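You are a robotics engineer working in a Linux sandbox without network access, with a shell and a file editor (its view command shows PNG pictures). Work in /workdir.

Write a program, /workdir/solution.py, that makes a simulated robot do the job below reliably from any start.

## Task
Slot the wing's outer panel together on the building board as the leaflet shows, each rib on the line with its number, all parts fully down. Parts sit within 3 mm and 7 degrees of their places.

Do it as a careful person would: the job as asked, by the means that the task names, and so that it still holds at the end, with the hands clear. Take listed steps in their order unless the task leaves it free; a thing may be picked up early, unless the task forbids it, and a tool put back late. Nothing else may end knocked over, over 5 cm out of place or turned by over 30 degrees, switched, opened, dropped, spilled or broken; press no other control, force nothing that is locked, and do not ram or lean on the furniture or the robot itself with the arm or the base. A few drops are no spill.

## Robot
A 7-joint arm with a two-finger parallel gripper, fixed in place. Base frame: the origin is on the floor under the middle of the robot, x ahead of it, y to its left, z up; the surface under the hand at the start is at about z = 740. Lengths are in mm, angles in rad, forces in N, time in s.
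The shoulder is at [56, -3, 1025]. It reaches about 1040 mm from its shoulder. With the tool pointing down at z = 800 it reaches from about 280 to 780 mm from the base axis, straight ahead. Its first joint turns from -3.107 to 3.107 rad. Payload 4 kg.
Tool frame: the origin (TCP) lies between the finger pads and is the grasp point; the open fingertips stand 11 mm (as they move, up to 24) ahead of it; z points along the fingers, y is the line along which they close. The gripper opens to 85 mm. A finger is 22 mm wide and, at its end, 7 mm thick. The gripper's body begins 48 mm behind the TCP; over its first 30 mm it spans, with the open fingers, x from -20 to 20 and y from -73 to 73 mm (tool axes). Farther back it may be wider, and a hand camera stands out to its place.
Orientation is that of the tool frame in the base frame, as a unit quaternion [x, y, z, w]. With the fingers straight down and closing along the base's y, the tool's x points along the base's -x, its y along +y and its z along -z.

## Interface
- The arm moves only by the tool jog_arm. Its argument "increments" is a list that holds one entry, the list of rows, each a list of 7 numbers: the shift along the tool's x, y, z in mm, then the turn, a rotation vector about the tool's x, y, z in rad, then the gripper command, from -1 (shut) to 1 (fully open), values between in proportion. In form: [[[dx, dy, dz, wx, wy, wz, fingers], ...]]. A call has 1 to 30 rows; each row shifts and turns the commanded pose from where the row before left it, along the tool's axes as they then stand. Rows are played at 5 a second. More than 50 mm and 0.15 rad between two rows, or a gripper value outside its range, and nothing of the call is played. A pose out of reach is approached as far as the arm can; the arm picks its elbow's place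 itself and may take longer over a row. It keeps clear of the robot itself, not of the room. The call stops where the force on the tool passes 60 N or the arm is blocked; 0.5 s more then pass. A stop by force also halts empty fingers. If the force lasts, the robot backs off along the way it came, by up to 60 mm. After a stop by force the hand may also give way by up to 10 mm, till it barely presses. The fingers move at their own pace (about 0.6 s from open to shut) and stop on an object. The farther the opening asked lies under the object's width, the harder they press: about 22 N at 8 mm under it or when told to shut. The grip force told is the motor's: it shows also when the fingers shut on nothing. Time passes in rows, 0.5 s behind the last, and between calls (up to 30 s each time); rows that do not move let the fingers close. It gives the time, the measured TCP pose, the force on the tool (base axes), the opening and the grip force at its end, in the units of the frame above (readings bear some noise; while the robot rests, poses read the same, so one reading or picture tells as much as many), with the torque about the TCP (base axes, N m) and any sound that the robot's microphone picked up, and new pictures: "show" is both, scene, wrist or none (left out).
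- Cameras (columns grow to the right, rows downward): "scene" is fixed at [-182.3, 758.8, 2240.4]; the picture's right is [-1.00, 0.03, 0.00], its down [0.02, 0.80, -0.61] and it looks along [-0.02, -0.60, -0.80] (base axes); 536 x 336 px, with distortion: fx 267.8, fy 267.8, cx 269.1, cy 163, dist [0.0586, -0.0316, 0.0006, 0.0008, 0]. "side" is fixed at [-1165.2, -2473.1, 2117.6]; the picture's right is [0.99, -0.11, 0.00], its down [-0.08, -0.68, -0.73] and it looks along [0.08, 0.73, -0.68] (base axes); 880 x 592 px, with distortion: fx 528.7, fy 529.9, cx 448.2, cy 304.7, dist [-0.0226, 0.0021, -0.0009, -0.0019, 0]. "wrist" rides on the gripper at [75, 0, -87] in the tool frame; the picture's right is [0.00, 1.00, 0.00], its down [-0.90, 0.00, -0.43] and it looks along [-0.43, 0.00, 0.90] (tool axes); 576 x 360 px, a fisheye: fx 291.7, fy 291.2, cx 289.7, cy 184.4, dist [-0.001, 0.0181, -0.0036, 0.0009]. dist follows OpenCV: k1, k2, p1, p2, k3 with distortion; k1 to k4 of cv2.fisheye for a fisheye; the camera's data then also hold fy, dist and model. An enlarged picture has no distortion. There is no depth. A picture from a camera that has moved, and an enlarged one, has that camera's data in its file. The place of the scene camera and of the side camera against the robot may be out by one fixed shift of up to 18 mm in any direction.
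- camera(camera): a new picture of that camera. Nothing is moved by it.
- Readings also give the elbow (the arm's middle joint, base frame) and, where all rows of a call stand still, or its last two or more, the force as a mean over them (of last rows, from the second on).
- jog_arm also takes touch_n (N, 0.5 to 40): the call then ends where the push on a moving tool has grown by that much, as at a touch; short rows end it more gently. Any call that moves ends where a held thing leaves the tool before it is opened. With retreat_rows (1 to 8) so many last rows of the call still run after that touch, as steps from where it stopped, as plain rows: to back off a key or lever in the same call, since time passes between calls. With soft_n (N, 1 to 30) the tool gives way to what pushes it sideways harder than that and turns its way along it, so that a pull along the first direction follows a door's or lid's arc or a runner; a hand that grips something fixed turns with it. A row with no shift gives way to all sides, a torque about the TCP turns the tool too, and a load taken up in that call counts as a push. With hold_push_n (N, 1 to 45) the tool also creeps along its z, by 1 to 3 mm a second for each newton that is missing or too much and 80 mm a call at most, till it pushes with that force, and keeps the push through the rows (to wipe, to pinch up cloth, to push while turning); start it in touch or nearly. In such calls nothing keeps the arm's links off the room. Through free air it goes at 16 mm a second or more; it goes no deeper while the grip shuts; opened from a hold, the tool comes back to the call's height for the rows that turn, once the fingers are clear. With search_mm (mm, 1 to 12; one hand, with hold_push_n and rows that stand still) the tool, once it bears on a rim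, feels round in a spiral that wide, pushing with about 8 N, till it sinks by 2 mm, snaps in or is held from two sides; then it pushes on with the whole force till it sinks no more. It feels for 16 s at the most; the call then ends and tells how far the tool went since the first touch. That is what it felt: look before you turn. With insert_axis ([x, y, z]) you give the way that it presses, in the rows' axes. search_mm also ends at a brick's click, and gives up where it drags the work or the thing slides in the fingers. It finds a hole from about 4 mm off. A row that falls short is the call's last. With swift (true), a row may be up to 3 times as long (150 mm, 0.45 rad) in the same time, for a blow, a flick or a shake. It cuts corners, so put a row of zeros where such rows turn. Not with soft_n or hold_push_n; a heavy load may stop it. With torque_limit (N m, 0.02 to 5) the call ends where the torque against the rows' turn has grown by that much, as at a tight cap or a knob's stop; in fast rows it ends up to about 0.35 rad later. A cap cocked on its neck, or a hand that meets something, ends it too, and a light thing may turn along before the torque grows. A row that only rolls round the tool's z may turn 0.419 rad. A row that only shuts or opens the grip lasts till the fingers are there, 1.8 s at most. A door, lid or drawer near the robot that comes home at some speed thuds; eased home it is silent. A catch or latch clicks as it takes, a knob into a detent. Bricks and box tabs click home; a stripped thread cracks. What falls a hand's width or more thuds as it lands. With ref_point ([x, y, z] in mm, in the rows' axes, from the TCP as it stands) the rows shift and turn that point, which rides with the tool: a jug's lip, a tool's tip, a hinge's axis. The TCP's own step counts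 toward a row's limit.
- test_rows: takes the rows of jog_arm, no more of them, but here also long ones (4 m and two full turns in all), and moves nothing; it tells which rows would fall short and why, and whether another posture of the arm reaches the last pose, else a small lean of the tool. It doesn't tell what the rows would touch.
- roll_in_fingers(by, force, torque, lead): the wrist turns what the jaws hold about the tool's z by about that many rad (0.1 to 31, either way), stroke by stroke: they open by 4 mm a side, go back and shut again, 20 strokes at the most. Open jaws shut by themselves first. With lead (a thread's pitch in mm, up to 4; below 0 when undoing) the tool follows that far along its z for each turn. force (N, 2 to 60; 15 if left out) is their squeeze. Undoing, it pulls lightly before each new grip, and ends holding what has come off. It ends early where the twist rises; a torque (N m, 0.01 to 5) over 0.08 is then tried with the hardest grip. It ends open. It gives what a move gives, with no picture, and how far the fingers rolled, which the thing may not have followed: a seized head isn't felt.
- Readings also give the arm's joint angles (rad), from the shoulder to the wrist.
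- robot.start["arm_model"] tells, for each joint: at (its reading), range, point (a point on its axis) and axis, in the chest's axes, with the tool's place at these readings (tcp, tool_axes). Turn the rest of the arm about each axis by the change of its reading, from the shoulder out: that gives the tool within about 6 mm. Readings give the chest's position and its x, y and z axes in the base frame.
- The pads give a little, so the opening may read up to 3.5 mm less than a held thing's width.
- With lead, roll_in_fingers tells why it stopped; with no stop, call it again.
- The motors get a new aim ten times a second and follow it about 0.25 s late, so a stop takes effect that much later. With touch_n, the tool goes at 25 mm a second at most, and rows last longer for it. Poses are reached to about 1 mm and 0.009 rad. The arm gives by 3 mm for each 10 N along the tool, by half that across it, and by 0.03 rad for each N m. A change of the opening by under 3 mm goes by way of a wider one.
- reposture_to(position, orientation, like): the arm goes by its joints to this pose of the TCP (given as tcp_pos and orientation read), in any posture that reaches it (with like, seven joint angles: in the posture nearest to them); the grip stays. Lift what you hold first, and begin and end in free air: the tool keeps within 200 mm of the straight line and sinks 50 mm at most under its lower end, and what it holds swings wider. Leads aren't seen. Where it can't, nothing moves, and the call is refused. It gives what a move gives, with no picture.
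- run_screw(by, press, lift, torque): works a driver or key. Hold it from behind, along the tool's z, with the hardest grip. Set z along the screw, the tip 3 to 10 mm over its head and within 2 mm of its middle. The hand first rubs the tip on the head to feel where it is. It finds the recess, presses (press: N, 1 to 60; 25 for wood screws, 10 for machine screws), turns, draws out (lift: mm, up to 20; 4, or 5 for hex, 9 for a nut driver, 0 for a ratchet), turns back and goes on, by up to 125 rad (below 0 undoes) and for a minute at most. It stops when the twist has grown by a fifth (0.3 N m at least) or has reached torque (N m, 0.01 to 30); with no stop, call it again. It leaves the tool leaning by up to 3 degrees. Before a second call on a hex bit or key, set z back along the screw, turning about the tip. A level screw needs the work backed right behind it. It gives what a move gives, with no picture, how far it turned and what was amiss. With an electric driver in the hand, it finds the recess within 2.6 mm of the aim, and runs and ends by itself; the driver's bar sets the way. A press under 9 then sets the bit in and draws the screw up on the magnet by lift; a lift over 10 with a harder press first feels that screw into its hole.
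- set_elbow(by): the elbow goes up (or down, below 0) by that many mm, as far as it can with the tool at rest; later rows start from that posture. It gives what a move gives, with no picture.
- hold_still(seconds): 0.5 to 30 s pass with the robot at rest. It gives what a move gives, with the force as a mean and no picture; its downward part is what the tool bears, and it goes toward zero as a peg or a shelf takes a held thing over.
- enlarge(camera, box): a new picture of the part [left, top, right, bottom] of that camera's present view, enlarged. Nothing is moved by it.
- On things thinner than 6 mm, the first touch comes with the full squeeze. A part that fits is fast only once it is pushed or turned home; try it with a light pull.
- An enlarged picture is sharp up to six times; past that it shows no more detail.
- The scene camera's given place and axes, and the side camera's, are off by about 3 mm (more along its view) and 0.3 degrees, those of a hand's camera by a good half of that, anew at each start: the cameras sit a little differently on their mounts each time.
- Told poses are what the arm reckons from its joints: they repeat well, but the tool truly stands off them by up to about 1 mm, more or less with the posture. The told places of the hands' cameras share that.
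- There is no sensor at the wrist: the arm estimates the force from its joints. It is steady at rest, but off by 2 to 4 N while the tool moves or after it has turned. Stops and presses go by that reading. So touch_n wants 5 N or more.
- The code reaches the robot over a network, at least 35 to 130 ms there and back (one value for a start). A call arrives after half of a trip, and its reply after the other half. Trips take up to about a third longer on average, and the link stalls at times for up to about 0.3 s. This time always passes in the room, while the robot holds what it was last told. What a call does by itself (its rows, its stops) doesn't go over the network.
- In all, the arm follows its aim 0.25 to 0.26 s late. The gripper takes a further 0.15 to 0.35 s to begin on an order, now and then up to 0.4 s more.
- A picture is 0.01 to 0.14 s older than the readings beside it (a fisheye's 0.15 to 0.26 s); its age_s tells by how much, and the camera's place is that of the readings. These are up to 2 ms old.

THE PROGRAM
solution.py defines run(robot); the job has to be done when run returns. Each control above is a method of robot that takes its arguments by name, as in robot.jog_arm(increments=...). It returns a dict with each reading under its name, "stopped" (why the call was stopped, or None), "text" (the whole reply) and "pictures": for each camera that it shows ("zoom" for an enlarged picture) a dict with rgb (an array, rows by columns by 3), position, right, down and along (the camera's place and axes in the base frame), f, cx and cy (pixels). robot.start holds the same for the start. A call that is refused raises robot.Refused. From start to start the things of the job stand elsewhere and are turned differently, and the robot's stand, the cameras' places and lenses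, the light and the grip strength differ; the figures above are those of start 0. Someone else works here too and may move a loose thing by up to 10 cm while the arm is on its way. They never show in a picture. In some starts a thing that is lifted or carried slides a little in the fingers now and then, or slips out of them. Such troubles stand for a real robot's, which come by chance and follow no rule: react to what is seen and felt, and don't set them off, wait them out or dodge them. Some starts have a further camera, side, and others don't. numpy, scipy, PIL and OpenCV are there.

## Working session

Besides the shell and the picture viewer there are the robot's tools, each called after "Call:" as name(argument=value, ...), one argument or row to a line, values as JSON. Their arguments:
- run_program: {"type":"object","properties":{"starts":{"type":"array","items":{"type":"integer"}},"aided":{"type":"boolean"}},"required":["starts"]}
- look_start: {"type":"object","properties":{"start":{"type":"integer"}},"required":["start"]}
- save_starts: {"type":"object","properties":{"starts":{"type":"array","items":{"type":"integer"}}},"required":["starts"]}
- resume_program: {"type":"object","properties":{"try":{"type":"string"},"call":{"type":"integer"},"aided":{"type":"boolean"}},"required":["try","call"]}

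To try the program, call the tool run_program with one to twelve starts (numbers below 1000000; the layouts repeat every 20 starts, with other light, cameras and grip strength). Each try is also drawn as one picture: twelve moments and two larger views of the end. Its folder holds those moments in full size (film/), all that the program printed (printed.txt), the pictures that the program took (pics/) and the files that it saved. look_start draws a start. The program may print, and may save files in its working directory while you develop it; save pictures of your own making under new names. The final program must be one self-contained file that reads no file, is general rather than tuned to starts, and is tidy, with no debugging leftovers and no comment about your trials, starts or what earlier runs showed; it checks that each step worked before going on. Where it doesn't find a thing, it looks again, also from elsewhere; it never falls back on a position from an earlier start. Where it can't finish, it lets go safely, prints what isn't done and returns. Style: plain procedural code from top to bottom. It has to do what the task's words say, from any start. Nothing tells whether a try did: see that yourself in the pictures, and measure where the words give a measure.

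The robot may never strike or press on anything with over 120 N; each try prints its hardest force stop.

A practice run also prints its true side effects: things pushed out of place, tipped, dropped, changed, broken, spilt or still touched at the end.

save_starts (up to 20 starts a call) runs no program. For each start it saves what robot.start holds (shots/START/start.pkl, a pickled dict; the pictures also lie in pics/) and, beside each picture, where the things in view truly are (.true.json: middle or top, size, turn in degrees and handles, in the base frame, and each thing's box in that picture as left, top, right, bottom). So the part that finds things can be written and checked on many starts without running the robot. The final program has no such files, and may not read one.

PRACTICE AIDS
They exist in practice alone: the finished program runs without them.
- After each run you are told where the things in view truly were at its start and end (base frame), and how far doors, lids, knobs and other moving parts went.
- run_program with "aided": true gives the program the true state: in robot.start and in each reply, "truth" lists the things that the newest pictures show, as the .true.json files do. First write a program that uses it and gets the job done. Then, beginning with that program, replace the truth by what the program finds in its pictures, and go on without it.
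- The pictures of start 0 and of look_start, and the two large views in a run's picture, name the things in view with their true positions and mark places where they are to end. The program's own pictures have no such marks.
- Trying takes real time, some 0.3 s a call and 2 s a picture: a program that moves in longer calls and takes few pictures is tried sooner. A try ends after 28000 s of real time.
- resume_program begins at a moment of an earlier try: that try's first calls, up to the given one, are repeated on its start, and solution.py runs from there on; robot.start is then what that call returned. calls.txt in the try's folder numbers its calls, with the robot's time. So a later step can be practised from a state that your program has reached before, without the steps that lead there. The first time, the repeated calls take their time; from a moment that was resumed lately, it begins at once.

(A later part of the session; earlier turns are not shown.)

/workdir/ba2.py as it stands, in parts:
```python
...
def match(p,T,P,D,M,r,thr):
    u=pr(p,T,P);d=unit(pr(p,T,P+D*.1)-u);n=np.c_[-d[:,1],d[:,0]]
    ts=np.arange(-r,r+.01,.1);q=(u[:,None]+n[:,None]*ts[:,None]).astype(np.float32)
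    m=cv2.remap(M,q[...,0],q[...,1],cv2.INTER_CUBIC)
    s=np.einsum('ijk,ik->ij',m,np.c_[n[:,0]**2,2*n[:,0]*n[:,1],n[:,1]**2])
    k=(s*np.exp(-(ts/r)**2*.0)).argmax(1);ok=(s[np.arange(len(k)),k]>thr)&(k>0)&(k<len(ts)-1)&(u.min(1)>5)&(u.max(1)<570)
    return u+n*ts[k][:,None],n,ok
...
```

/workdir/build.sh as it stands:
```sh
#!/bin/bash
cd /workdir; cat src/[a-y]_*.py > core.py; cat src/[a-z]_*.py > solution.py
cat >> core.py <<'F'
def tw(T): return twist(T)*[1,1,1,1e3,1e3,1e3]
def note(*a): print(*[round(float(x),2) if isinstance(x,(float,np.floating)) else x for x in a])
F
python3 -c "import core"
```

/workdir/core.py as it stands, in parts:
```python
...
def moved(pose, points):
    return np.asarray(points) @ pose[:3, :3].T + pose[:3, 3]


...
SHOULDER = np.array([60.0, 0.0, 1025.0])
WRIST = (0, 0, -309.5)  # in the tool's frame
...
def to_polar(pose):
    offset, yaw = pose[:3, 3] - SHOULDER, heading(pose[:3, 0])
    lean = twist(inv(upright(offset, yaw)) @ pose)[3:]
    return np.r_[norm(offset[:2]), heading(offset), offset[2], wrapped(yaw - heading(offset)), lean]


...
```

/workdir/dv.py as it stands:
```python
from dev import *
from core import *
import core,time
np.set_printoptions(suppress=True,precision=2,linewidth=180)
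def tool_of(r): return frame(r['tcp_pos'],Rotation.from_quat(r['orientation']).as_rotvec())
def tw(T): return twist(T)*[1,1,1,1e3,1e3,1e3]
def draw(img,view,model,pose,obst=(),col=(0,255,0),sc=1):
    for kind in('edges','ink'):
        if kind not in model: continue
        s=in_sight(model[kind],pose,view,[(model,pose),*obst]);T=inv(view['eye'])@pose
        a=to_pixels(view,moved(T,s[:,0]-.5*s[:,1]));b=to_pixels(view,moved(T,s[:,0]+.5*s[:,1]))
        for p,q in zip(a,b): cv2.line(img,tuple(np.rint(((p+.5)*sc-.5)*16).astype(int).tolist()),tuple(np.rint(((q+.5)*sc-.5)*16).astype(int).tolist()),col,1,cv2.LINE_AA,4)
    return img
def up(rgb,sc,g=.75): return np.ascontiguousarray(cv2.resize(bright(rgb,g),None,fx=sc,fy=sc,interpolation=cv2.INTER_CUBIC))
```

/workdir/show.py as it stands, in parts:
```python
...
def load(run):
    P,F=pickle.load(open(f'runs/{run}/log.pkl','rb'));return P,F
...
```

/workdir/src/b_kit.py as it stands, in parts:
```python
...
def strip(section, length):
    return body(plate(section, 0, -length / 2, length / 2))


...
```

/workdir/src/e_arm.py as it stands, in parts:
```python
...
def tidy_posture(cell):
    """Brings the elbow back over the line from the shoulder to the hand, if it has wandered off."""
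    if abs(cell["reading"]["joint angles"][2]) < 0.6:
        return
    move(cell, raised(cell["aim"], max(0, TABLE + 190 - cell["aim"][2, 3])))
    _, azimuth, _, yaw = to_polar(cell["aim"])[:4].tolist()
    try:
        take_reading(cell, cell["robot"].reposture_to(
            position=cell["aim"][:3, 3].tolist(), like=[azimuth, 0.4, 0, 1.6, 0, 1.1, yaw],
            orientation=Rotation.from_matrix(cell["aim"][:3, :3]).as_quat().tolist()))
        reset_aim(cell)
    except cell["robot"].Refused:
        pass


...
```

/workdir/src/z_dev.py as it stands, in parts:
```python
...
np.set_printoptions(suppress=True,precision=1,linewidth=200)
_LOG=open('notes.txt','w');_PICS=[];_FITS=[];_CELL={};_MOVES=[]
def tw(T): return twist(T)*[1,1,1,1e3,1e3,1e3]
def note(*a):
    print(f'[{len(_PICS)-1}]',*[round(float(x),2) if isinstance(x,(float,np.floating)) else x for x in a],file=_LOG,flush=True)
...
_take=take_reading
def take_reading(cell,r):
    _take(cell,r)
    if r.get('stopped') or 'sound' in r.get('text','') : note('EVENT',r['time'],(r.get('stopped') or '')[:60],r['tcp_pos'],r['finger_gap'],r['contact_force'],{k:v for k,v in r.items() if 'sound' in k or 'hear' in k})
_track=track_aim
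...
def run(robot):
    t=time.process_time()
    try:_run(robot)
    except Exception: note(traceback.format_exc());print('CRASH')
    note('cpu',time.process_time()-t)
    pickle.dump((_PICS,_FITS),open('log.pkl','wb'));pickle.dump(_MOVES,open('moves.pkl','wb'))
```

Call:
run_program(
  starts=[9,11,13,14,15,16,17,18,19,21,27,28],
  aided=true,
)

```text
start 9: the program ran to its end; ended at 1865 s after 1466 calls; force stops 0; side effects: none; picture: runs/011_start9/film.png
truly, at the start (base frame, mm): main spar middle [159.0, 407.0, 761.0], turned -45.0 degrees; thin spar cap middle [175.0, 422.0, 754.0], turned -45.0 degrees; leading edge middle [191.0, 438.0, 758.0], turned -45.0 degrees; rear spar middle [208.0, 455.0, 758.0], turned -45.0 degrees; trailing edge middle [228.0, 475.0, 757.0], turned -45.0 degrees; top spar middle [247.0, 494.0, 755.0], turned -45.0 degrees; wing rib middle [545.0, 392.0, 761.0], turned -42.0 degrees; wing rib middle [563.0, 370.0, 761.0], turned -42.0 degrees; wing rib middle [589.0, 357.0, 761.0], turned -42.0 degrees; wing rib middle [606.0, 334.0, 761.0], turned -42.0 degrees; wing rib middle [624.0, 313.0, 761.0], turned -42.0 degrees; wing rib middle [650.0, 300.0, 761.0], turned -42.0 degrees; wing rib middle [668.0, 278.0, 761.0], turned -42.0 degrees; wing rib middle [693.0, 263.0, 761.0], turned -42.0 degrees; wing rib middle [708.0, 239.0, 761.0], turned -42.0 degrees; wing rib middle [732.0, 223.0, 761.0], turned -42.0 degrees
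truly, at the end (base frame, mm): main spar middle [307.0, 554.0, 764.0], turned -45.0 degrees; thin spar cap middle [351.0, 598.0, 774.0], turned -45.0 degrees; leading edge middle [277.0, 525.0, 761.0], turned -43.0 degrees; rear spar middle [351.0, 598.0, 761.0], turned -45.0 degrees; trailing edge middle [230.0, 478.0, 759.0], turned -45.0 degrees; top spar middle [249.0, 496.0, 755.0], turned -45.0 degrees; wing rib middle [291.0, 622.0, 769.0], turned -45.0 degrees; wing rib middle [401.0, 506.0, 769.0], turned -45.0 degrees; wing rib middle [218.0, 720.0, 769.0], turned 45.0 degrees; wing rib middle [346.0, 564.0, 769.0], turned -45.0 degrees; wing rib middle [456.0, 448.0, 769.0], turned -45.0 degrees; wing rib middle [263.0, 652.0, 769.0], turned -45.0 degrees; wing rib middle [374.0, 535.0, 769.0], turned -45.0 degrees; wing rib middle [236.0, 681.0, 769.0], turned -45.0 degrees; wing rib middle [429.0, 477.0, 769.0], turned -45.0 degrees; wing rib middle [319.0, 593.0, 769.0], turned -45.0 degrees
Not fitted: trailing edge, brace, top spar

start 11: the program ran to its end; ended at 746 s after 468 calls; force stops 0; side effects: none; picture: runs/011_start11/film.png
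truly, at the start (base frame, mm): main spar middle [192.0, 422.0, 761.0], turned -44.0 degrees; thin spar cap middle [208.0, 438.0, 754.0], turned -44.0 degrees; leading edge middle [223.0, 454.0, 758.0], turned -44.0 degrees; rear spar middle [240.0, 472.0, 758.0], turned -44.0 degrees; trailing edge middle [259.0, 492.0, 757.0], turned -44.0 degrees; top spar middle [278.0, 512.0, 755.0], turned -44.0 degrees; wing rib middle [565.0, 406.0, 761.0], turned -43.0 degrees; wing rib middle [583.0, 383.0, 761.0], turned -43.0 degrees; wing rib middle [609.0, 370.0, 761.0], turned -43.0 degrees; wing rib middle [625.0, 347.0, 761.0], turned -43.0 degrees; wing rib middle [643.0, 324.0, 761.0], turned -43.0 degrees; wing rib middle [668.0, 311.0, 761.0], turned -43.0 degrees; wing rib middle [686.0, 288.0, 761.0], turned -43.0 degrees; wing rib middle [710.0, 273.0, 761.0], turned -43.0 degrees; wing rib middle [725.0, 248.0, 761.0], turned -43.0 degrees; wing rib middle [748.0, 232.0, 761.0], turned -43.0 degrees
truly, at the end (base frame, mm): main spar middle [343.0, 589.0, 764.0], turned -45.0 degrees; thin spar cap middle [387.0, 633.0, 774.0], turned -45.0 degrees; leading edge middle [314.0, 559.0, 761.0], turned -43.0 degrees; rear spar middle [387.0, 633.0, 761.0], turned -45.0 degrees; trailing edge middle [427.0, 674.0, 763.0], turned -50.0 degrees; top spar middle [343.0, 589.0, 781.0], turned -45.0 degrees; wing rib middle [327.0, 658.0, 769.0], turned -45.0 degrees; wing rib middle [437.0, 541.0, 769.0], turned -45.0 degrees; wing rib middle [244.0, 745.0, 769.0], turned -45.0 degrees; wing rib middle [382.0, 600.0, 769.0], turned -45.0 degrees; wing rib middle [492.0, 483.0, 769.0], turned -45.0 degrees; wing rib middle [299.0, 687.0, 769.0], turned -45.0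 degrees; wing rib middle [409.0, 571.0, 769.0], turned -45.0 degrees; wing rib middle [272.0, 716.0, 769.0], turned -45.0 degrees; wing rib middle [464.0, 512.0, 769.0], turned -45.0 degrees; wing rib middle [354.0, 629.0, 769.0], turned -45.0 degrees
All parts are in place.

start 13: the program ran to its end; ended at 699 s after 419 calls; force stops 0; side effects: none; picture: runs/011_start13/film.png
truly, at the start (base frame, mm): main spar middle [59.0, 422.0, 761.0], turned -45.0 degrees; thin spar cap middle [75.0, 438.0, 754.0], turned -45.0 degrees; leading edge middle [91.0, 454.0, 758.0], turned -45.0 degrees; rear spar middle [109.0, 471.0, 758.0], turned -45.0 degrees; trailing edge middle [128.0, 490.0, 757.0], turned -45.0 degrees; top spar middle [148.0, 509.0, 755.0], turned -45.0 degrees; wing rib middle [375.0, 435.0, 761.0], turned -40.0 degrees; wing rib middle [394.0, 413.0, 761.0], turned -40.0 degrees; wing rib middle [420.0, 402.0, 761.0], turned -40.0 degrees; wing rib middle [438.0, 379.0, 761.0], turned -40.0 degrees; wing rib middle [457.0, 358.0, 761.0], turned -40.0 degrees; wing rib middle [484.0, 346.0, 761.0], turned -40.0 degrees; wing rib middle [502.0, 325.0, 761.0], turned -40.0 degrees; wing rib middle [528.0, 311.0, 761.0], turned -40.0 degrees; wing rib middle [544.0, 288.0, 761.0], turned -40.0 degrees; wing rib middle [569.0, 273.0, 761.0], turned -40.0 degrees
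truly, at the end (base frame, mm): main spar middle [201.0, 589.0, 764.0], turned -45.0 degrees; thin spar cap middle [245.0, 633.0, 774.0], turned -45.0 degrees; leading edge middle [171.0, 559.0, 761.0], turned -43.0 degrees; rear spar middle [245.0, 633.0, 761.0], turned -45.0 degrees; trailing edge middle [286.0, 673.0, 760.0], turned -50.0 degrees; top spar middle [201.0, 589.0, 781.0], turned -45.0 degrees; wing rib middle [184.0, 658.0, 769.0], turned -45.0 degrees; wing rib middle [294.0, 542.0, 769.0], turned -45.0 degrees; wing rib middle [102.0, 745.0, 769.0], turned -45.0 degrees; wing rib middle [240.0, 599.0, 769.0], turned -45.0 degrees; wing rib middle [350.0, 484.0, 769.0], turned -45.0 degrees; wing rib middle [157.0, 687.0, 769.0], turned -45.0 degrees; wing rib middle [267.0, 570.0, 769.0], turned -45.0 degrees; wing rib middle [129.0, 716.0, 769.0], turned -45.0 degrees; wing rib middle [322.0, 512.0, 769.0], turned -45.0 degrees; wing rib middle [212.0, 628.0, 769.0], turned -45.0 degrees
All parts are in place.

start 14: the program ran to its end; ended at 731 s after 451 calls; force stops 0; side effects: none; picture: runs/011_start14/film.png
truly, at the start (base frame, mm): main spar middle [265.0, 361.0, 761.0], turned -46.0 degrees; thin spar cap middle [281.0, 377.0, 754.0], turned -46.0 degrees; leading edge middle [298.0, 393.0, 758.0], turned -46.0 degrees; rear spar middle [315.0, 409.0, 758.0], turned -46.0 degrees; trailing edge middle [335.0, 429.0, 757.0], turned -46.0 degrees; top spar middle [355.0, 447.0, 755.0], turned -46.0 degrees; wing rib middle [597.0, 381.0, 761.0], turned -38.0 degrees; wing rib middle [617.0, 361.0, 761.0], turned -38.0 degrees; wing rib middle [644.0, 349.0, 761.0], turned -38.0 degrees; wing rib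 middle [662.0, 328.0, 761.0], turned -38.0 degrees; wing rib middle [682.0, 307.0, 761.0], turned -38.0 degrees; wing rib middle [709.0, 296.0, 761.0], turned -38.0 degrees; wing rib middle [728.0, 275.0, 761.0], turned -38.0 degrees; wing rib middle [753.0, 263.0, 761.0], turned -38.0 degrees; wing rib middle [771.0, 239.0, 761.0], turned -38.0 degrees; wing rib middle [796.0, 226.0, 761.0], turned -38.0 degrees
truly, at the end (base frame, mm): main spar middle [378.0, 554.0, 764.0], turned -45.0 degrees; thin spar cap middle [421.0, 597.0, 774.0], turned -45.0 degrees; leading edge middle [349.0, 523.0, 761.0], turned -43.0 degrees; rear spar middle [422.0, 598.0, 761.0], turned -45.0 degrees; trailing edge middle [463.0, 637.0, 760.0], turned -50.0 degrees; top spar middle [378.0, 554.0, 781.0], turned -45.0 degrees; wing rib middle [361.0, 622.0, 769.0], turned -45.0 degrees; wing rib middle [471.0, 506.0, 769.0], turned -45.0 degrees; wing rib middle [278.0, 709.0, 769.0], turned -45.0 degrees; wing rib middle [416.0, 564.0, 769.0], turned -45.0 degrees; wing rib middle [527.0, 448.0, 769.0], turned -45.0 degrees; wing rib middle [334.0, 651.0, 769.0], turned -45.0 degrees; wing rib middle [444.0, 535.0, 769.0], turned -45.0 degrees; wing rib middle [306.0, 680.0, 769.0], turned -45.0 degrees; wing rib middle [499.0, 477.0, 769.0], turned -45.0 degrees; wing rib middle [389.0, 593.0, 769.0], turned -45.0 degrees
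All parts are in place.

start 15: the program ran to its end; ended at 976 s after 717 calls; force stops 0; side effects: none; picture: runs/011_start15/film.png
truly, at the start (base frame, mm): main spar middle [193.0, 433.0, 761.0], turned -43.0 degrees; thin spar cap middle [209.0, 449.0, 754.0], turned -43.0 degrees; leading edge middle [224.0, 466.0, 758.0], turned -43.0 degrees; rear spar middle [241.0, 483.0, 758.0], turned -43.0 degrees; trailing edge middle [260.0, 503.0, 757.0], turned -43.0 degrees; top spar middle [279.0, 523.0, 755.0], turned -43.0 degrees; wing rib middle [562.0, 407.0, 761.0], turned -41.0 degrees; wing rib middle [580.0, 386.0, 761.0], turned -41.0 degrees; wing rib middle [607.0, 373.0, 761.0], turned -41.0 degrees; wing rib middle [624.0, 351.0, 761.0], turned -41.0 degrees; wing rib middle [642.0, 329.0, 761.0], turned -41.0 degrees; wing rib middle [669.0, 316.0, 761.0], turned -41.0 degrees; wing rib middle [687.0, 295.0, 761.0], turned -41.0 degrees; wing rib middle [712.0, 281.0, 761.0], turned -41.0 degrees; wing rib middle [728.0, 256.0, 761.0], turned -41.0 degrees; wing rib middle [752.0, 241.0, 761.0], turned -41.0 degrees
truly, at the end (base frame, mm): main spar middle [343.0, 589.0, 764.0], turned -45.0 degrees; thin spar cap middle [387.0, 632.0, 774.0], turned -45.0 degrees; leading edge middle [313.0, 559.0, 761.0], turned -43.0 degrees; rear spar middle [387.0, 633.0, 761.0], turned -45.0 degrees; trailing edge middle [428.0, 672.0, 760.0], turned -50.0 degrees; top spar middle [343.0, 589.0, 781.0], turned -45.0 degrees; wing rib middle [326.0, 657.0, 769.0], turned -45.0 degrees; wing rib middle [437.0, 541.0, 769.0], turned -45.0 degrees; wing rib middle [244.0, 744.0, 769.0], turned -45.0 degrees; wing rib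 middle [382.0, 599.0, 769.0], turned -45.0 degrees; wing rib middle [492.0, 483.0, 769.0], turned -45.0 degrees; wing rib middle [299.0, 686.0, 769.0], turned -45.0 degrees; wing rib middle [409.0, 570.0, 769.0], turned -45.0 degrees; wing rib middle [271.0, 715.0, 769.0], turned -45.0 degrees; wing rib middle [464.0, 512.0, 769.0], turned -45.0 degrees; wing rib middle [354.0, 628.0, 769.0], turned -45.0 degrees
All parts are in place.

start 16: the program ran to its end; ended at 735 s after 435 calls; force stops 0; side effects: none; picture: runs/011_start16/film.png
truly, at the start (base frame, mm): main spar middle [127.0, 427.0, 761.0], turned -47.0 degrees; thin spar cap middle [143.0, 442.0, 754.0], turned -47.0 degrees; leading edge middle [160.0, 458.0, 758.0], turned -47.0 degrees; rear spar middle [178.0, 474.0, 758.0], turned -47.0 degrees; trailing edge middle [198.0, 493.0, 757.0], turned -47.0 degrees; top spar middle [218.0, 512.0, 755.0], turned -47.0 degrees; wing rib middle [501.0, 357.0, 761.0], turned -31.0 degrees; wing rib middle [523.0, 339.0, 761.0], turned -31.0 degrees; wing rib middle [551.0, 331.0, 761.0], turned -31.0 degrees; wing rib middle [572.0, 312.0, 761.0], turned -31.0 degrees; wing rib middle [593.0, 294.0, 761.0], turned -31.0 degrees; wing rib middle [621.0, 286.0, 761.0], turned -31.0 degrees; wing rib middle [643.0, 268.0, 761.0], turned -31.0 degrees; wing rib middle [670.0, 258.0, 761.0], turned -31.0 degrees; wing rib middle [690.0, 237.0, 761.0], turned -31.0 degrees; wing rib middle [716.0, 226.0, 761.0], turned -31.0 degrees
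truly, at the end (base frame, mm): main spar middle [308.0, 554.0, 764.0], turned -45.0 degrees; thin spar cap middle [351.0, 598.0, 774.0], turned -45.0 degrees; leading edge middle [278.0, 524.0, 761.0], turned -43.0 degrees; rear spar middle [352.0, 597.0, 761.0], turned -45.0 degrees; trailing edge middle [391.0, 638.0, 760.0], turned -50.0 degrees; top spar middle [308.0, 554.0, 781.0], turned -45.0 degrees; wing rib middle [292.0, 622.0, 769.0], turned -45.0 degrees; wing rib middle [402.0, 506.0, 769.0], turned -45.0 degrees; wing rib middle [209.0, 709.0, 769.0], turned -45.0 degrees; wing rib middle [347.0, 564.0, 769.0], turned -45.0 degrees; wing rib middle [457.0, 448.0, 769.0], turned -45.0 degrees; wing rib middle [264.0, 651.0, 769.0], turned -45.0 degrees; wing rib middle [374.0, 535.0, 769.0], turned -45.0 degrees; wing rib middle [236.0, 680.0, 769.0], turned -45.0 degrees; wing rib middle [429.0, 477.0, 769.0], turned -45.0 degrees; wing rib middle [319.0, 593.0, 769.0], turned -45.0 degrees
All parts are in place.

start 17: the program ran to its end; ended at 681 s after 422 calls; force stops 0; side effects: none; picture: runs/011_start17/film.png
truly, at the start (base frame, mm): main spar middle [234.0, 317.0, 761.0], turned -48.0 degrees; thin spar cap middle [250.0, 332.0, 754.0], turned -48.0 degrees; leading edge middle [267.0, 348.0, 758.0], turned -48.0 degrees; rear spar middle [285.0, 364.0, 758.0], turned -48.0 degrees; trailing edge middle [306.0, 382.0, 757.0], turned -48.0 degrees; top spar middle [326.0, 401.0, 755.0], turned -48.0 degrees; wing rib middle [587.0, 326.0, 761.0], turned -46.0 degrees; wing rib middle [604.0, 302.0, 761.0], turned -46.0 degrees; wing rib middle [629.0, 288.0, 761.0], turned -46.0 degrees; wing rib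 middle [644.0, 263.0, 761.0], turned -46.0 degrees; wing rib middle [660.0, 240.0, 761.0], turned -46.0 degrees; wing rib middle [685.0, 225.0, 761.0], turned -46.0 degrees; wing rib middle [701.0, 202.0, 761.0], turned -46.0 degrees; wing rib middle [725.0, 186.0, 761.0], turned -46.0 degrees; wing rib middle [739.0, 160.0, 761.0], turned -46.0 degrees; wing rib middle [761.0, 143.0, 761.0], turned -46.0 degrees
truly, at the end (base frame, mm): main spar middle [379.0, 483.0, 764.0], turned -45.0 degrees; thin spar cap middle [422.0, 527.0, 774.0], turned -45.0 degrees; leading edge middle [348.0, 454.0, 761.0], turned -43.0 degrees; rear spar middle [423.0, 527.0, 761.0], turned -45.0 degrees; trailing edge middle [462.0, 567.0, 760.0], turned -50.0 degrees; top spar middle [379.0, 484.0, 781.0], turned -45.0 degrees; wing rib middle [363.0, 551.0, 769.0], turned -45.0 degrees; wing rib middle [473.0, 435.0, 769.0], turned -45.0 degrees; wing rib middle [280.0, 639.0, 769.0], turned -45.0 degrees; wing rib middle [418.0, 493.0, 769.0], turned -45.0 degrees; wing rib middle [528.0, 376.0, 769.0], turned -45.0 degrees; wing rib middle [335.0, 580.0, 769.0], turned -45.0 degrees; wing rib middle [445.0, 464.0, 769.0], turned -45.0 degrees; wing rib middle [308.0, 609.0, 769.0], turned -45.0 degrees; wing rib middle [500.0, 406.0, 769.0], turned -45.0 degrees; wing rib middle [390.0, 522.0, 769.0], turned -45.0 degrees
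All parts are in place.

start 18: the program ran to its end; ended at 841 s after 567 calls; force stops 0; side effects: none; picture: runs/011_start18/film.png
truly, at the start (base frame, mm): main spar middle [194.0, 301.0, 761.0], turned -45.0 degrees; thin spar cap middle [210.0, 316.0, 754.0], turned -45.0 degrees; leading edge middle [226.0, 332.0, 758.0], turned -45.0 degrees; rear spar middle [243.0, 349.0, 758.0], turned -45.0 degrees; trailing edge middle [263.0, 369.0, 757.0], turned -45.0 degrees; top spar middle [282.0, 388.0, 755.0], turned -45.0 degrees; wing rib middle [554.0, 244.0, 761.0], turned -40.0 degrees; wing rib middle [573.0, 223.0, 761.0], turned -40.0 degrees; wing rib middle [599.0, 211.0, 761.0], turned -40.0 degrees; wing rib middle [617.0, 189.0, 761.0], turned -40.0 degrees; wing rib middle [636.0, 167.0, 761.0], turned -40.0 degrees; wing rib middle [662.0, 155.0, 761.0], turned -40.0 degrees; wing rib middle [681.0, 134.0, 761.0], turned -40.0 degrees; wing rib middle [706.0, 120.0, 761.0], turned -40.0 degrees; wing rib middle [722.0, 96.0, 761.0], turned -40.0 degrees; wing rib middle [747.0, 82.0, 761.0], turned -40.0 degrees
truly, at the end (base frame, mm): main spar middle [342.0, 448.0, 764.0], turned -45.0 degrees; thin spar cap middle [288.0, 394.0, 742.0], turned -45.0 degrees; leading edge middle [314.0, 417.0, 761.0], turned -43.0 degrees; rear spar middle [386.0, 492.0, 761.0], turned -45.0 degrees; trailing edge middle [427.0, 531.0, 760.0], turned -50.0 degrees; top spar middle [343.0, 447.0, 781.0], turned -45.0 degrees; wing rib middle [326.0, 516.0, 769.0], turned -45.0 degrees; wing rib middle [436.0, 400.0, 769.0], turned -45.0 degrees; wing rib middle [243.0, 603.0, 769.0], turned -45.0 degrees; wing rib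 middle [381.0, 458.0, 769.0], turned -45.0 degrees; wing rib middle [491.0, 342.0, 769.0], turned -45.0 degrees; wing rib middle [298.0, 545.0, 769.0], turned -45.0 degrees; wing rib middle [408.0, 429.0, 769.0], turned -45.0 degrees; wing rib middle [270.0, 574.0, 769.0], turned -45.0 degrees; wing rib middle [464.0, 371.0, 769.0], turned -45.0 degrees; wing rib middle [353.0, 487.0, 769.0], turned -45.0 degrees
Not fitted: thin spar cap

start 19: the program ran to its end; ended at 8176 s after 7640 calls; force stops 0; side effects: none; picture: runs/011_start19/film.png
truly, at the start (base frame, mm): main spar middle [292.0, 253.0, 761.0], turned -91.0 degrees; thin spar cap middle [314.0, 253.0, 754.0], turned -91.0 degrees; leading edge middle [337.0, 252.0, 758.0], turned -91.0 degrees; rear spar middle [361.0, 252.0, 758.0], turned -91.0 degrees; trailing edge middle [389.0, 251.0, 757.0], turned -91.0 degrees; top spar middle [416.0, 251.0, 755.0], turned -91.0 degrees; wing rib middle [544.0, -71.0, 761.0], turned -90.0 degrees; wing rib middle [539.0, -99.0, 761.0], turned -90.0 degrees; wing rib middle [547.0, -127.0, 761.0], turned -90.0 degrees; wing rib middle [541.0, -155.0, 761.0], turned -90.0 degrees; wing rib middle [536.0, -183.0, 761.0], turned -90.0 degrees; wing rib middle [544.0, -211.0, 761.0], turned -90.0 degrees; wing rib middle [539.0, -239.0, 761.0], turned -90.0 degrees; wing rib middle [545.0, -267.0, 761.0], turned -90.0 degrees; wing rib middle [537.0, -295.0, 761.0], turned -90.0 degrees; wing rib middle [541.0, -323.0, 761.0], turned -90.0 degrees
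truly, at the end (base frame, mm): main spar middle [514.0, 224.0, 764.0], turned -87.0 degrees; thin spar cap middle [573.0, 225.0, 782.0], turned -90.0 degrees; leading edge middle [467.0, 226.0, 762.0], turned -88.0 degrees; rear spar middle [576.0, 225.0, 761.0], turned -87.0 degrees; trailing edge middle [628.0, 226.0, 760.0], turned -95.0 degrees; top spar middle [510.0, 223.0, 791.0], turned -89.0 degrees; wing rib middle [547.0, 285.0, 769.0], turned -89.0 degrees; wing rib middle [542.0, 125.0, 777.0], turned -90.0 degrees; wing rib middle [548.0, 391.0, 770.0], turned 3.0 degrees; wing rib middle [545.0, 205.0, 777.0], turned -89.0 degrees; wing rib middle [541.0, 45.0, 778.0], turned -89.0 degrees; wing rib middle [546.0, 325.0, 770.0], turned -89.0 degrees; wing rib middle [544.0, 164.0, 777.0], turned -89.0 degrees; wing rib middle [546.0, 365.0, 776.0], turned -89.0 degrees; wing rib middle [542.0, 85.0, 778.0], turned -90.0 degrees; wing rib middle [547.0, 244.0, 775.0], turned -89.0 degrees
Not fitted: rib 2, rib 5, rib 6, rib 7, rib 8, rib 9, rib 10, brace, servo tray, servo, top spar, thin spar cap

start 21: the program ran to its end; ended at 673 s after 424 calls; force stops 0; side effects: none; picture: runs/011_start21/film.png
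truly, at the start (base frame, mm): main spar middle [232.0, 386.0, 761.0], turned -43.0 degrees; thin spar cap middle [247.0, 402.0, 754.0], turned -43.0 degrees; leading edge middle [263.0, 419.0, 758.0], turned -43.0 degrees; rear spar middle [279.0, 436.0, 758.0], turned -43.0 degrees; trailing edge middle [298.0, 457.0, 757.0], turned -43.0 degrees; top spar middle [317.0, 476.0, 755.0], turned -43.0 degrees; wing rib middle [622.0, 384.0, 761.0], turned -53.0 degrees; wing rib middle [636.0, 359.0, 761.0], turned -53.0 degrees; wing rib middle [659.0, 342.0, 761.0], turned -53.0 degrees; wing rib middle [672.0, 316.0, 761.0], turned -53.0 degrees; wing rib middle [685.0, 291.0, 761.0], turned -53.0 degrees; wing rib middle [708.0, 274.0, 761.0], turned -53.0 degrees; wing rib middle [722.0, 249.0, 761.0], turned -53.0 degrees; wing rib middle [743.0, 230.0, 761.0], turned -53.0 degrees; wing rib middle [754.0, 203.0, 761.0], turned -53.0 degrees; wing rib middle [774.0, 183.0, 761.0], turned -53.0 degrees
truly, at the end (base frame, mm): main spar middle [378.0, 553.0, 764.0], turned -45.0 degrees; thin spar cap middle [422.0, 597.0, 774.0], turned -45.0 degrees; leading edge middle [348.0, 524.0, 761.0], turned -43.0 degrees; rear spar middle [422.0, 597.0, 761.0], turned -45.0 degrees; trailing edge middle [462.0, 637.0, 760.0], turned -50.0 degrees; top spar middle [378.0, 553.0, 781.0], turned -45.0 degrees; wing rib middle [362.0, 622.0, 769.0], turned -45.0 degrees; wing rib middle [472.0, 505.0, 769.0], turned -45.0 degrees; wing rib middle [279.0, 709.0, 769.0], turned -45.0 degrees; wing rib middle [417.0, 564.0, 769.0], turned -45.0 degrees; wing rib middle [527.0, 447.0, 769.0], turned -45.0 degrees; wing rib middle [334.0, 651.0, 769.0], turned -45.0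 degrees; wing rib middle [444.0, 534.0, 769.0], turned -45.0 degrees; wing rib middle [307.0, 680.0, 769.0], turned -45.0 degrees; wing rib middle [499.0, 476.0, 769.0], turned -45.0 degrees; wing rib middle [389.0, 593.0, 769.0], turned -45.0 degrees
All parts are in place.

start 27: the program ran to its end; ended at 760 s after 492 calls; force stops 0; side effects: none; picture: runs/011_start27/film.png
truly, at the start (base frame, mm): main spar middle [228.0, 405.0, 761.0], turned -46.0 degrees; thin spar cap middle [243.0, 420.0, 754.0], turned -46.0 degrees; leading edge middle [260.0, 436.0, 758.0], turned -46.0 degrees; rear spar middle [277.0, 453.0, 758.0], turned -46.0 degrees; trailing edge middle [297.0, 473.0, 757.0], turned -46.0 degrees; top spar middle [316.0, 492.0, 755.0], turned -46.0 degrees; wing rib middle [570.0, 409.0, 761.0], turned -39.0 degrees; wing rib middle [589.0, 388.0, 761.0], turned -39.0 degrees; wing rib middle [616.0, 377.0, 761.0], turned -39.0 degrees; wing rib middle [634.0, 355.0, 761.0], turned -39.0 degrees; wing rib middle [653.0, 334.0, 761.0], turned -39.0 degrees; wing rib middle [680.0, 322.0, 761.0], turned -39.0 degrees; wing rib middle [699.0, 301.0, 761.0], turned -39.0 degrees; wing rib middle [724.0, 288.0, 761.0], turned -39.0 degrees; wing rib middle [741.0, 264.0, 761.0], turned -39.0 degrees; wing rib middle [766.0, 250.0, 761.0], turned -39.0 degrees
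truly, at the end (base frame, mm): main spar middle [378.0, 554.0, 764.0], turned -45.0 degrees; thin spar cap middle [423.0, 598.0, 774.0], turned -45.0 degrees; leading edge middle [348.0, 524.0, 761.0], turned -43.0 degrees; rear spar middle [422.0, 598.0, 761.0], turned -45.0 degrees; trailing edge middle [462.0, 639.0, 760.0], turned -50.0 degrees; top spar middle [379.0, 554.0, 781.0], turned -45.0 degrees; wing rib middle [362.0, 622.0, 769.0], turned -45.0 degrees; wing rib middle [472.0, 506.0, 769.0], turned -45.0 degrees; wing rib middle [280.0, 710.0, 769.0], turned -45.0 degrees; wing rib middle [417.0, 564.0, 769.0], turned -45.0 degrees; wing rib middle [527.0, 448.0, 769.0], turned -45.0 degrees; wing rib middle [335.0, 651.0, 769.0], turned -45.0 degrees; wing rib middle [445.0, 535.0, 769.0], turned -45.0 degrees; wing rib middle [307.0, 681.0, 769.0], turned -45.0 degrees; wing rib middle [500.0, 477.0, 769.0], turned -45.0 degrees; wing rib middle [390.0, 593.0, 769.0], turned -45.0 degrees
All parts are in place.

start 28: the program ran to its end; ended at 641 s after 415 calls; force stops 0; side effects: none; picture: runs/011_start28/film.png
truly, at the start (base frame, mm): main spar middle [253.0, 454.0, 761.0], turned -44.0 degrees; thin spar cap middle [269.0, 470.0, 754.0], turned -44.0 degrees; leading edge middle [285.0, 486.0, 758.0], turned -44.0 degrees; rear spar middle [302.0, 503.0, 758.0], turned -44.0 degrees; trailing edge middle [321.0, 523.0, 757.0], turned -44.0 degrees; top spar middle [340.0, 543.0, 755.0], turned -44.0 degrees; wing rib middle [609.0, 445.0, 761.0], turned -53.0 degrees; wing rib middle [622.0, 419.0, 761.0], turned -53.0 degrees; wing rib middle [645.0, 402.0, 761.0], turned -53.0 degrees; wing rib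 middle [658.0, 376.0, 761.0], turned -53.0 degrees; wing rib middle [671.0, 351.0, 761.0], turned -53.0 degrees; wing rib middle [694.0, 333.0, 761.0], turned -53.0 degrees; wing rib middle [707.0, 308.0, 761.0], turned -53.0 degrees; wing rib middle [728.0, 289.0, 761.0], turned -53.0 degrees; wing rib middle [739.0, 262.0, 761.0], turned -53.0 degrees; wing rib middle [759.0, 242.0, 761.0], turned -53.0 degrees
truly, at the end (base frame, mm): main spar middle [378.0, 624.0, 764.0], turned -45.0 degrees; thin spar cap middle [422.0, 668.0, 774.0], turned -45.0 degrees; leading edge middle [348.0, 594.0, 761.0], turned -43.0 degrees; rear spar middle [422.0, 668.0, 761.0], turned -45.0 degrees; trailing edge middle [462.0, 708.0, 760.0], turned -50.0 degrees; top spar middle [377.0, 624.0, 781.0], turned -45.0 degrees; wing rib middle [361.0, 693.0, 769.0], turned -45.0 degrees; wing rib middle [471.0, 576.0, 769.0], turned -45.0 degrees; wing rib middle [279.0, 779.0, 769.0], turned -45.0 degrees; wing rib middle [416.0, 634.0, 769.0], turned -45.0 degrees; wing rib middle [527.0, 518.0, 769.0], turned -45.0 degrees; wing rib middle [334.0, 721.0, 769.0], turned -45.0 degrees; wing rib middle [444.0, 605.0, 769.0], turned -45.0 degrees; wing rib middle [306.0, 751.0, 769.0], turned -45.0 degrees; wing rib middle [499.0, 547.0, 769.0], turned -45.0 degrees; wing rib middle [389.0, 663.0, 769.0], turned -45.0 degrees
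All parts are in place.
```

```bash
cd /workdir; cat > summ.py <<'E'
import re,sys,glob
for d in sorted(glob.glob(f'runs/{sys.argv[1]}_*'),key=lambda x:int(x.split('start')[1])):
    L=open(d+'/notes.txt').read().splitlines();o=[];n=0
    for l in L:
        if ' down ' in l: n+=1
        m=re.match(r'\[(\d+)\] seated (.*) (\S+)',l)
        if m:
            if n>2 or not -1.5<float(m[3])<1.3: o.append(f'[{m[1]}]{m[2]}:{float(m[3]):.1f}/{n}')
            n=0
        m=re.match(r'\[(\d+)\] (TROUBLE|FAILED) (\D*\d{0,2} \D*)',l)
        if m: o.append(f'[{m[1]}]{m[2][0]}!{m[3].strip()}')
        m=re.match(r'\[(\d+)\] EVENT \S+ (.{0,45})',l)
        if m: o.append(f'[{m[1]}]E!{m[2][16:]}')
        if 'Traceback' in l:o.append('CRASH')
    print(d[5:],'; '.join(o[:int(sys.argv[2]) if len(sys.argv)>2 else 14]))
E
python3 summ.py 011
```

```text
011_start9 [26]E!: the held thing left the too; [26]T!trailing edge lost; [27]T!trailing edge not there; [28]F!trailing edge; [35]E!: the held thing left the too; [35]T!rib 3 lost; [37]rib 3:2.0/13; [38]rib 3:2.2/13; [39]rib 3:1.3/10; [45]rib 5:15.7/13; [46]rib 5:16.1/13; [47]rib 5:13.6/13; [49]rib 5:13.8/13; [50]rib 5:14.9/13
011_start11 [42]rib 5:0.2/11; [45]rib 6:0.3/3; [57]rib 10:0.3/6; [63]servo tray:0.1/5
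011_start13 
011_start14 [62]servo tray:0.3/4
011_start15 [42]rib 5:1.5/13; [43]rib 5:1.8/13; [44]rib 5:1.7/13; [47]rib 6:3.4/13; [48]rib 6:2.9/13; [49]rib 6:2.9/13; [58]rib 9:2.2/13; [59]rib 9:1.6/13; [60]rib 9:2.3/13
011_start16 [63]servo tray:0.4/5
011_start17 [47]rib 7:1.3/4
011_start18 [16]main spar:-1.0/3; [72]thin spar cap:77.4/13; [73]thin spar cap:110.5/13; [74]thin spar cap:132.3/13; [75]T!thin spar cap not there; [76]F!thin spar cap
011_start19 [25]trailing edge:59.9/13; [26]trailing edge:23.9/13; [27]trailing edge:2.9/13; [27]E!: the held thing left the too; [29]trailing edge:-2.1/1; [35]rib 2:2.7/13; [36]rib 2:3.7/13; [37]rib 2:12.5/13; [39]rib 2:18.6/13; [40]rib 2:18.4/13; [41]rib 2:16.7/13; [43]rib 2:14.2/13; [44]rib 2:14.1/13; [45]rib 2:14.1/13
011_start21 
011_start27 [29]rib 1:-0.1/11; [35]rib 3:-0.5/3; [41]rib 5:-0.2/4; [44]rib 6:0.0/6; [53]rib 9:-0.2/3; [56]rib 10:0.2/11; [59]brace:0.3/4; [62]servo tray:0.2/5
011_start28 [58]brace:0.7/3
```

```bash
cd /workdir && grep -E "^\[(71|72)\]" runs/011_start18/notes.txt | cut -c1-150 | head -14; grep -E "^\[(24|25)\]" runs/011_start19/notes.txt | cut -c1-150 | head -12; cat > m3.py <<'E'
from dv import *
import sys
for s in (9,11,13,14,15,16,17,18,19,21,27,28):
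    M=pickle.load(open(f'runs/011_start{s}/moves.pkl','rb'))
    r=np.array([tw(inv(a)@t) for _,a,t in M]);T=np.array([m[0] for m in M])
    big=np.flatnonzero(abs(r[:,:3]).max(1)>2)
    print(s,len(r),np.median(abs(r),0).round(2),[(T[i],r[i].round(1).tolist()) for i in big[:3]],len(big))
E
python3 m3.py
```

```text
[71] see thin spar cap [ 1.3 -3.3  0.2  4.3 -0.4  2. ] 1.12 0.94 0.96 651.7
[71] grasp [ 0.  -0.3  0.4  4.3  0.4 -1.2] 4.8 27.2
[71] lifted 4.8
[71] carried 4.8
[72] held thin spar cap [ 0.   0.1  0.8 -0.9  5.1 -0.5] 1.0
[72] site [-0.  0. -0. -0. -0.  0.] 0.0
[72]  down 47.69 [   6.5 -200.9  -52.4  -14.7   -5.4   18.9] [-0.5, -1.4, -1.3]
[72]  down 48.0 [   7.6 -194.1  -52.4  -24.7   -3.4   27.9] [-1.1, 0.1, -0.7]
[72]  down 48.59 [  12.6 -175.2  -52.9  -49.6  -16.9   78.1] [-0.8, 0.6, -1.6]
[72]  down 49.69 [  11.9 -173.   -54.   -47.8  -17.6   87. ] [-0.8, 0.7, -2.9]
[72]  down 57.59 [  -5.5 -145.7  -62.   -31.6  -41.7  207.7] [-1.0, 0.8, -2.7]
[72]  down 57.59 [  -5.7 -144.6  -62.   -33.4  -40.9  208.7] [-2.0, 1.3, -2.0]
[72]  down 61.09 [ -10.3 -138.7  -65.5  -34.6  -49.1  242.6] [0.1, 1.5, -1.2]
[72]  down 60.79 [ -10.9 -135.9  -65.4  -26.4  -50.4  249.8] [-0.4, 1.5, -1.5]
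[24] see trailing edge [ 0.1  0.5  0.1 -2.1  0.   0.7] 1.13 1.0 1.0 188.2
[24] grasp [-0.6 -0.2 -0.6  2.2  1.4  1.9] 22.1 22.7
[24] lifted 22.1
[24] carried 22.1
[25] held trailing edge [0.  0.  0.2 0.3 1.  1.2] 0.99
[25] site [ 0.2  0.   0.  -0.2  0.2 -0.4] 0.91
[25]  down 61.76 [   9.1 -155.3  -66.     2.1   -0.9  -26.3] [0.3, 1.0, -0.8]
[25]  down 61.96 [   6.  -153.   -66.1    4.5   -9.5  -17.8] [-0.8, 1.0, -0.4]
[25]  down 65.56 [ -35.5 -105.4  -69.9   52.3  -47.1  181.2] [-0.7, 1.1, -1.2]
[25]  down 65.56 [ -36.7 -105.7  -69.8   52.5  -44.3  191.2] [-0.1, 0.2, -0.3]
[25]  down 66.06 [-45.  -90.7 -70.5  54.  -42.9 241.2] [-0.9, 1.6, -0.5]
[25]  down 66.06 [-44.  -90.8 -70.5  54.  -42.9 241.2] [-0.8, 1.4, -0.4]
9 321 [0.26 0.27 0.35 1.53 1.43 1.52] [(np.float64(126.5), [-0.3, -0.6, -7.1, 2.7, 10.1, 123.1]), (np.float64(219.4), [0.3, -1.9, -12.5, 0.6, 16.6, 215.9]), (np.float64(307.0), [-2.1, 1.0, 0.5, 4.0, 7.4, -0.4])] 12
11 193 [0.28 0.25 0.28 1.73 1.5  1.46] [(np.float64(126.5), [-0.2, -1.9, -14.8, -2.3, 18.7, 260.7]), (np.float64(217.8), [-0.4, -1.7, 10.9, -7.5, 1.2, 7.1]), (np.float64(615.6), [-0.1, 2.4, -0.6, -0.9, 4.1, 5.6])] 3
13 191 [0.27 0.24 0.34 1.83 1.49 1.5 ] [(np.float64(219.3), [-0.6, -1.6, 9.9, -3.6, 3.2, -0.9]), (np.float64(223.9), [-6.1, 0.3, 5.4, 4.3, 9.6, -1.8]), (np.float64(226.2), [-5.6, 1.4, 4.7, 4.6, 9.5, -1.1])] 4
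14 199 [0.27 0.28 0.27 1.67 1.6  1.74] [] 0
15 215 [0.27 0.22 0.29 1.47 1.23 1.38] [(np.float64(130.0), [-0.2, -2.5, -0.0, -1.8, 1.2, 8.9]), (np.float64(213.7), [-0.9, -2.2, 10.8, 3.1, 0.2, 8.1])] 2
16 190 [0.28 0.29 0.32 1.51 1.43 1.68] [(np.float64(125.8), [-0.7, -0.2, -2.2, 1.7, 6.4, 47.8]), (np.float64(128.0), [-0.4, -0.3, -2.6, -1.0, 5.4, 47.8]), (np.float64(130.4), [-0.6, -1.0, -2.6, -0.9, 2.0, 45.9])] 5
17 184 [0.27 0.26 0.34 1.32 1.82 1.82] [(np.float64(157.6), [1.5, -2.2, -3.8, -2.5, 3.2, 71.7]), (np.float64(634.4), [-2.0, -1.5, -13.1, 4.5, -7.0, 6.9]), (np.float64(636.7), [-1.3, -1.5, -5.8, 1.2, -5.1, 3.3])] 4
18 270 [0.14 0.15 0.11 0.87 0.7  0.87] [(np.float64(127.9), [0.2, 0.0, -2.5, 3.8, 8.1, 43.1]), (np.float64(131.1), [-4.0, -3.7, -10.6, 8.8, -11.3, 43.1]), (np.float64(133.4), [-0.8, -1.9, -4.8, 1.6, -3.8, 20.4])] 7
19 1031 [0.26 0.25 0.29 1.6  1.38 1.21] [(np.float64(464.1), [0.4, 0.2, -2.1, -5.5, 2.0, 0.9]), (np.float64(646.7), [1.3, -0.6, -5.0, -0.5, 2.1, 2.8]), (np.float64(5892.5), [0.8, 0.5, -5.4, 2.0, 7.0, -0.5])] 14
21 187 [0.23 0.27 0.3  1.6  1.44 1.35] [(np.float64(197.0), [-0.0, -2.3, 0.1, -4.0, 6.4, 8.8]), (np.float64(535.8), [-0.8, -1.8, 11.4, -5.7, 0.8, -4.0]), (np.float64(538.4), [-6.2, -0.9, 6.6, -3.5, 5.0, -3.1])] 4
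27 178 [0.27 0.26 0.31 1.21 1.49 1.62] [(np.float64(190.9), [-0.3, -2.2, 0.1, -3.5, 1.3, 10.7]), (np.float64(631.1), [-0.9, 2.2, 1.5, 0.5, 1.2, 8.6])] 2
28 178 [0.26 0.23 0.3  1.67 1.88 1.14] [(np.float64(211.6), [-0.7, -0.5, 2.2, 5.9, -3.2, 0.5])] 1
```

```bash
cd /workdir && cat > m3.py <<'E'
from dv import *
import sys
for s,a,b in ((19,170,204),(18,640,668),(11,115,135),(13,212,230)):
    M=pickle.load(open(f'runs/011_start{s}/moves.pkl','rb'));print(s)
    for t,A,T in M:
        if a<t<b: print('  ',t,to_polar(A).round(2).tolist(),tw(inv(A)@T).round(1).tolist(),round(norm(moved(A,WRIST)-SHOULDER)))
E
python3 m3.py; awk '$2>186 && $2<206' runs/011_start19/calls.txt | tr '\n' ';'; ls *.py
```

```text
19
   170.4 [469.48, 0.46, -199.46, 1.14, 0.0, 0.0, -0.0] [-1.0, -0.2, -0.4, 1.3, -4.5, 3.7] 482
   172.8 [464.89, 0.5, -230.2, 1.1, -0.01, -0.0, -0.0] [-0.8, -0.6, -0.2, 4.0, -1.1, 3.6] 470
   180.2 [464.75, 0.5, -211.0, 1.1, -0.01, -0.0, -0.0] [-0.6, 0.2, -0.2, 1.2, -1.1, 0.8] 474
   184.6 [384.71, 0.61, -145.63, -0.58, -0.0, 0.7, 0.0] [0.8, 0.8, -0.4, 1.7, 2.4, 1.3] 260
   188.2 [406.81, 0.67, -118.66, -0.69, -0.0, 0.1, 0.0] [0.1, 0.4, -0.6, 1.2, 2.0, -4.5] 428
   192.4 [415.17, 0.65, -214.48, 0.9, 0.0, 0.0, -0.0] [-0.4, 0.2, -1.2, 2.2, 1.3, -0.9] 426
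   194.6 [415.11, 0.65, -249.48, 0.9, 0.0, 0.0, -0.0] [-0.6, -0.2, -0.5, 2.2, 1.4, 1.9] 420
   197.6 [415.03, 0.65, -219.41, 0.9, 0.0, -0.0, 0.0] [-0.2, -0.4, -0.1, 1.8, 1.4, 1.8] 425
   199.9 [480.64, 0.55, -179.8, 0.98, 0.0, -0.0, 0.0] [0.0, -0.0, 0.0, -0.0, 0.0, 0.0] 499
   201.8 [481.4, 0.54, -178.8, 0.97, 0.0, -0.0, 0.0] [0.0, 0.0, 0.0, -0.0, 0.0, -0.0] 500
   203.4 [482.24, 0.54, -178.9, 0.97, 0.0, -0.0, 0.0] [-0.0, 0.0, 0.0, -0.0, 0.0, 0.0] 500
18
   642.9 [529.3, 1.01, -190.1, 1.35, 0.0, -0.0, 0.0] [-0.2, -0.2, -0.6, -2.8, 1.3, -0.2] 543
   647.6 [439.08, 1.05, -126.14, -0.27, -0.0, 0.7, 0.0] [0.4, -0.1, -0.2, -1.6, 1.0, -3.2] 276
   649.4 [439.1, 1.05, -95.0, -0.27, -0.0, 0.7, 0.0] [0.1, -0.3, -0.6, -1.5, 1.0, -3.2] 290
   651.7 [339.95, 1.14, -121.52, -0.36, 0.0, 0.1, 0.0] [0.1, -0.4, 0.1, 2.7, -1.5, -1.1] 363
   656.0 [345.66, 1.13, -215.65, 1.22, -0.0, -0.0, -0.0] [0.4, 0.4, 0.5, 3.2, 3.0, -3.8] 357
   657.9 [345.8, 1.13, -250.65, 1.22, -0.0, -0.0, -0.0] [0.1, -0.3, 0.4, 4.3, 0.4, -1.2] 350
   660.9 [345.77, 1.13, -220.68, 1.22, -0.0, -0.0, -0.0] [0.1, -0.2, -0.4, 4.1, 0.4, -1.1] 356
   662.7 [389.98, 1.1, -180.1, 1.25, -0.01, -0.0, -0.0] [-0.0, 0.0, 0.0, -0.0, 0.0, -0.0] 409
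   664.3 [391.58, 1.1, -180.0, 1.25, -0.01, -0.0, -0.0] [-0.0, 0.0, 0.0, 0.0, -0.0, 0.0] 411
   666.2 [396.64, 1.1, -179.8, 1.23, -0.01, -0.01, -0.0] [-0.0, 0.0, 0.0, -0.0, -0.0, -0.0] 414
   667.0 [398.74, 1.1, -179.7, 1.23, -0.01, -0.01, -0.0] [-0.0, -0.0, 0.0, -0.0, -0.0, -0.0] 416
11
   119.7 [566.89, 1.18, -95.0, -0.39, -0.0, 0.7, 0.0] [0.8, 0.2, -0.5, -1.5, -2.2, -0.1] 415
   121.8 [495.73, 1.22, -118.32, -0.41, 0.0, 0.1, 0.0] [-0.2, 0.0, -0.3, 2.4, 1.2, 0.4] 505
   126.5 [505.57, 1.21, -212.16, 1.17, 0.0, -0.0, 0.0] [-0.2, -1.9, -14.8, -2.3, 18.7, 260.7] 515
   128.2 [502.74, 1.21, -220.6, 0.91, -0.0, 0.01, 0.0] [-0.0, 0.0, 0.0, -0.0, 0.0, 0.0] 508
   129.1 [502.43, 1.2, -221.3, 0.92, -0.0, 0.01, 0.0] [0.0, 0.0, 0.0, -0.0, 0.0, 0.0] 507
   131.5 [502.1, 1.2, -186.3, 0.92, -0.0, 0.01, 0.0] [-0.5, -0.9, 0.2, 1.0, 1.7, 0.0] 514
   132.8 [501.55, 1.2, -95.0, 0.92, -0.0, 0.01, 0.0] [0.0, -1.8, 0.4, -2.0, -4.7, 8.9] 543
13
   217.2 [709.68, 1.25, -211.6, 1.01, -0.0, -0.0, -0.0] [-0.1, -0.4, 0.2, -0.7, -0.4, -1.0] 716
   219.3 [709.62, 1.25, -95.0, 1.01, -0.0, -0.0, -0.0] [-0.6, -1.6, 9.9, -3.6, 3.2, -0.9] 741
   223.9 [632.4, 1.33, -148.16, -0.63, 0.0, 0.7, -0.0] [-6.1, 0.3, 5.4, 4.3, 9.6, -1.8] 494
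   226.2 [632.25, 1.33, -95.0, -0.63, -0.0, 0.7, 0.0] [-5.6, 1.4, 4.7, 4.6, 9.5, -1.1] 506
100 188.2 s jog_arm;101 188.9 s enlarge;102 192.4 s jog_arm;103 194.6 s jog_arm;104 196.2 s jog_arm;105 197.6 s jog_arm;106 199.9 s jog_arm;107 200.8 s enlarge;108 201.8 s jog_arm;109 202.6 s jog_arm;110 203.4 s jog_arm;111 204.2 s jog_arm;112 205.0 s jog_arm;113 205.7 s jog_arm;ba.py
ba2.py
cal1.py
core.py
dev.py
dv.py
lib0.py
m1.py
m2.py
m3.py
mont.py
show.py
solution.py
summ.py
t1.py
t2.py
t3.py
v1.py
v2.py
v3.py
v4.py
v5.py
v6.py
v7.py
v8.py
```

```bash
cd /workdir && python3 - <<'E'
s=open('src/z_dev.py').read()
s=s.replace('''    _take(cell,r)
''','''    _take(cell,r);_READ.append((r['time'],cell['tool'],r['joint angles'],r['finger_gap'],r['contact_force'],r['text'].split('chest axes')[-1].partition('\\n')[2][:300]))
    if r['time']>_LIMIT: raise TimeoutError('dev limit')
''').replace("_MOVES=[]","_MOVES=[];_READ=[];_LIMIT=210").replace("pickle.dump(_MOVES,open('moves.pkl','wb'))","pickle.dump(_MOVES,open('moves.pkl','wb'));pickle.dump(_READ,open('read.pkl','wb'))")
open('src/z_dev.py','w').write(s)
s=open('src/e_arm.py').read()
s=s.replace('''    except cell["robot"].Refused:
        pass''','''    except cell["robot"].Refused as refusal:
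        note("refused", refusal)''')
open('src/e_arm.py','w').write(s)
E
./build.sh; python3 -c "
import pickle;s=pickle.load(open('shots/0/start.pkl','rb'));print(s['arm_model'])"
```

```text
{'at': [-0.88366, 0.32969, 0.19565, 1.36066, -0.06493, 1.45508, -2.06315], 'range': [[-3.05433, 3.05433], [-2.19911, 2.19911], [-3.05433, 3.05433], [0.03491, 2.53073], [-3.05433, 3.05433], [-2.04204, 2.04204], [-3.05433, 3.05433]], 'point': [[60.0, 0.0, -128.4], [55.8, -3.4, 0.0], [94.1, -60.1, 199.0], [142.9, -109.7, 397.7], [246.8, -288.9, 373.7], [296.9, -381.5, 361.7], [297.4, -381.6, 194.2]], 'axis': [[0.0, 0.0, 1.0], [0.7731, 0.6343, 0.0], [-0.2054, 0.2503, -0.9461], [0.875, 0.4801, -0.0629], [-0.4716, 0.8745, 0.1133], [0.8802, 0.4746, 0.0015], [-0.0023, 0.0012, 1.0]], 'slides': [False, False, False, False, False, False, False], 'tcp': [297.8, -381.8, 52.2], 'tool_axes': [[-1.0, -0.0022, -0.0023], [-0.0022, 1.0, -0.0012], [0.0023, -0.0012, -1.0]]}
```

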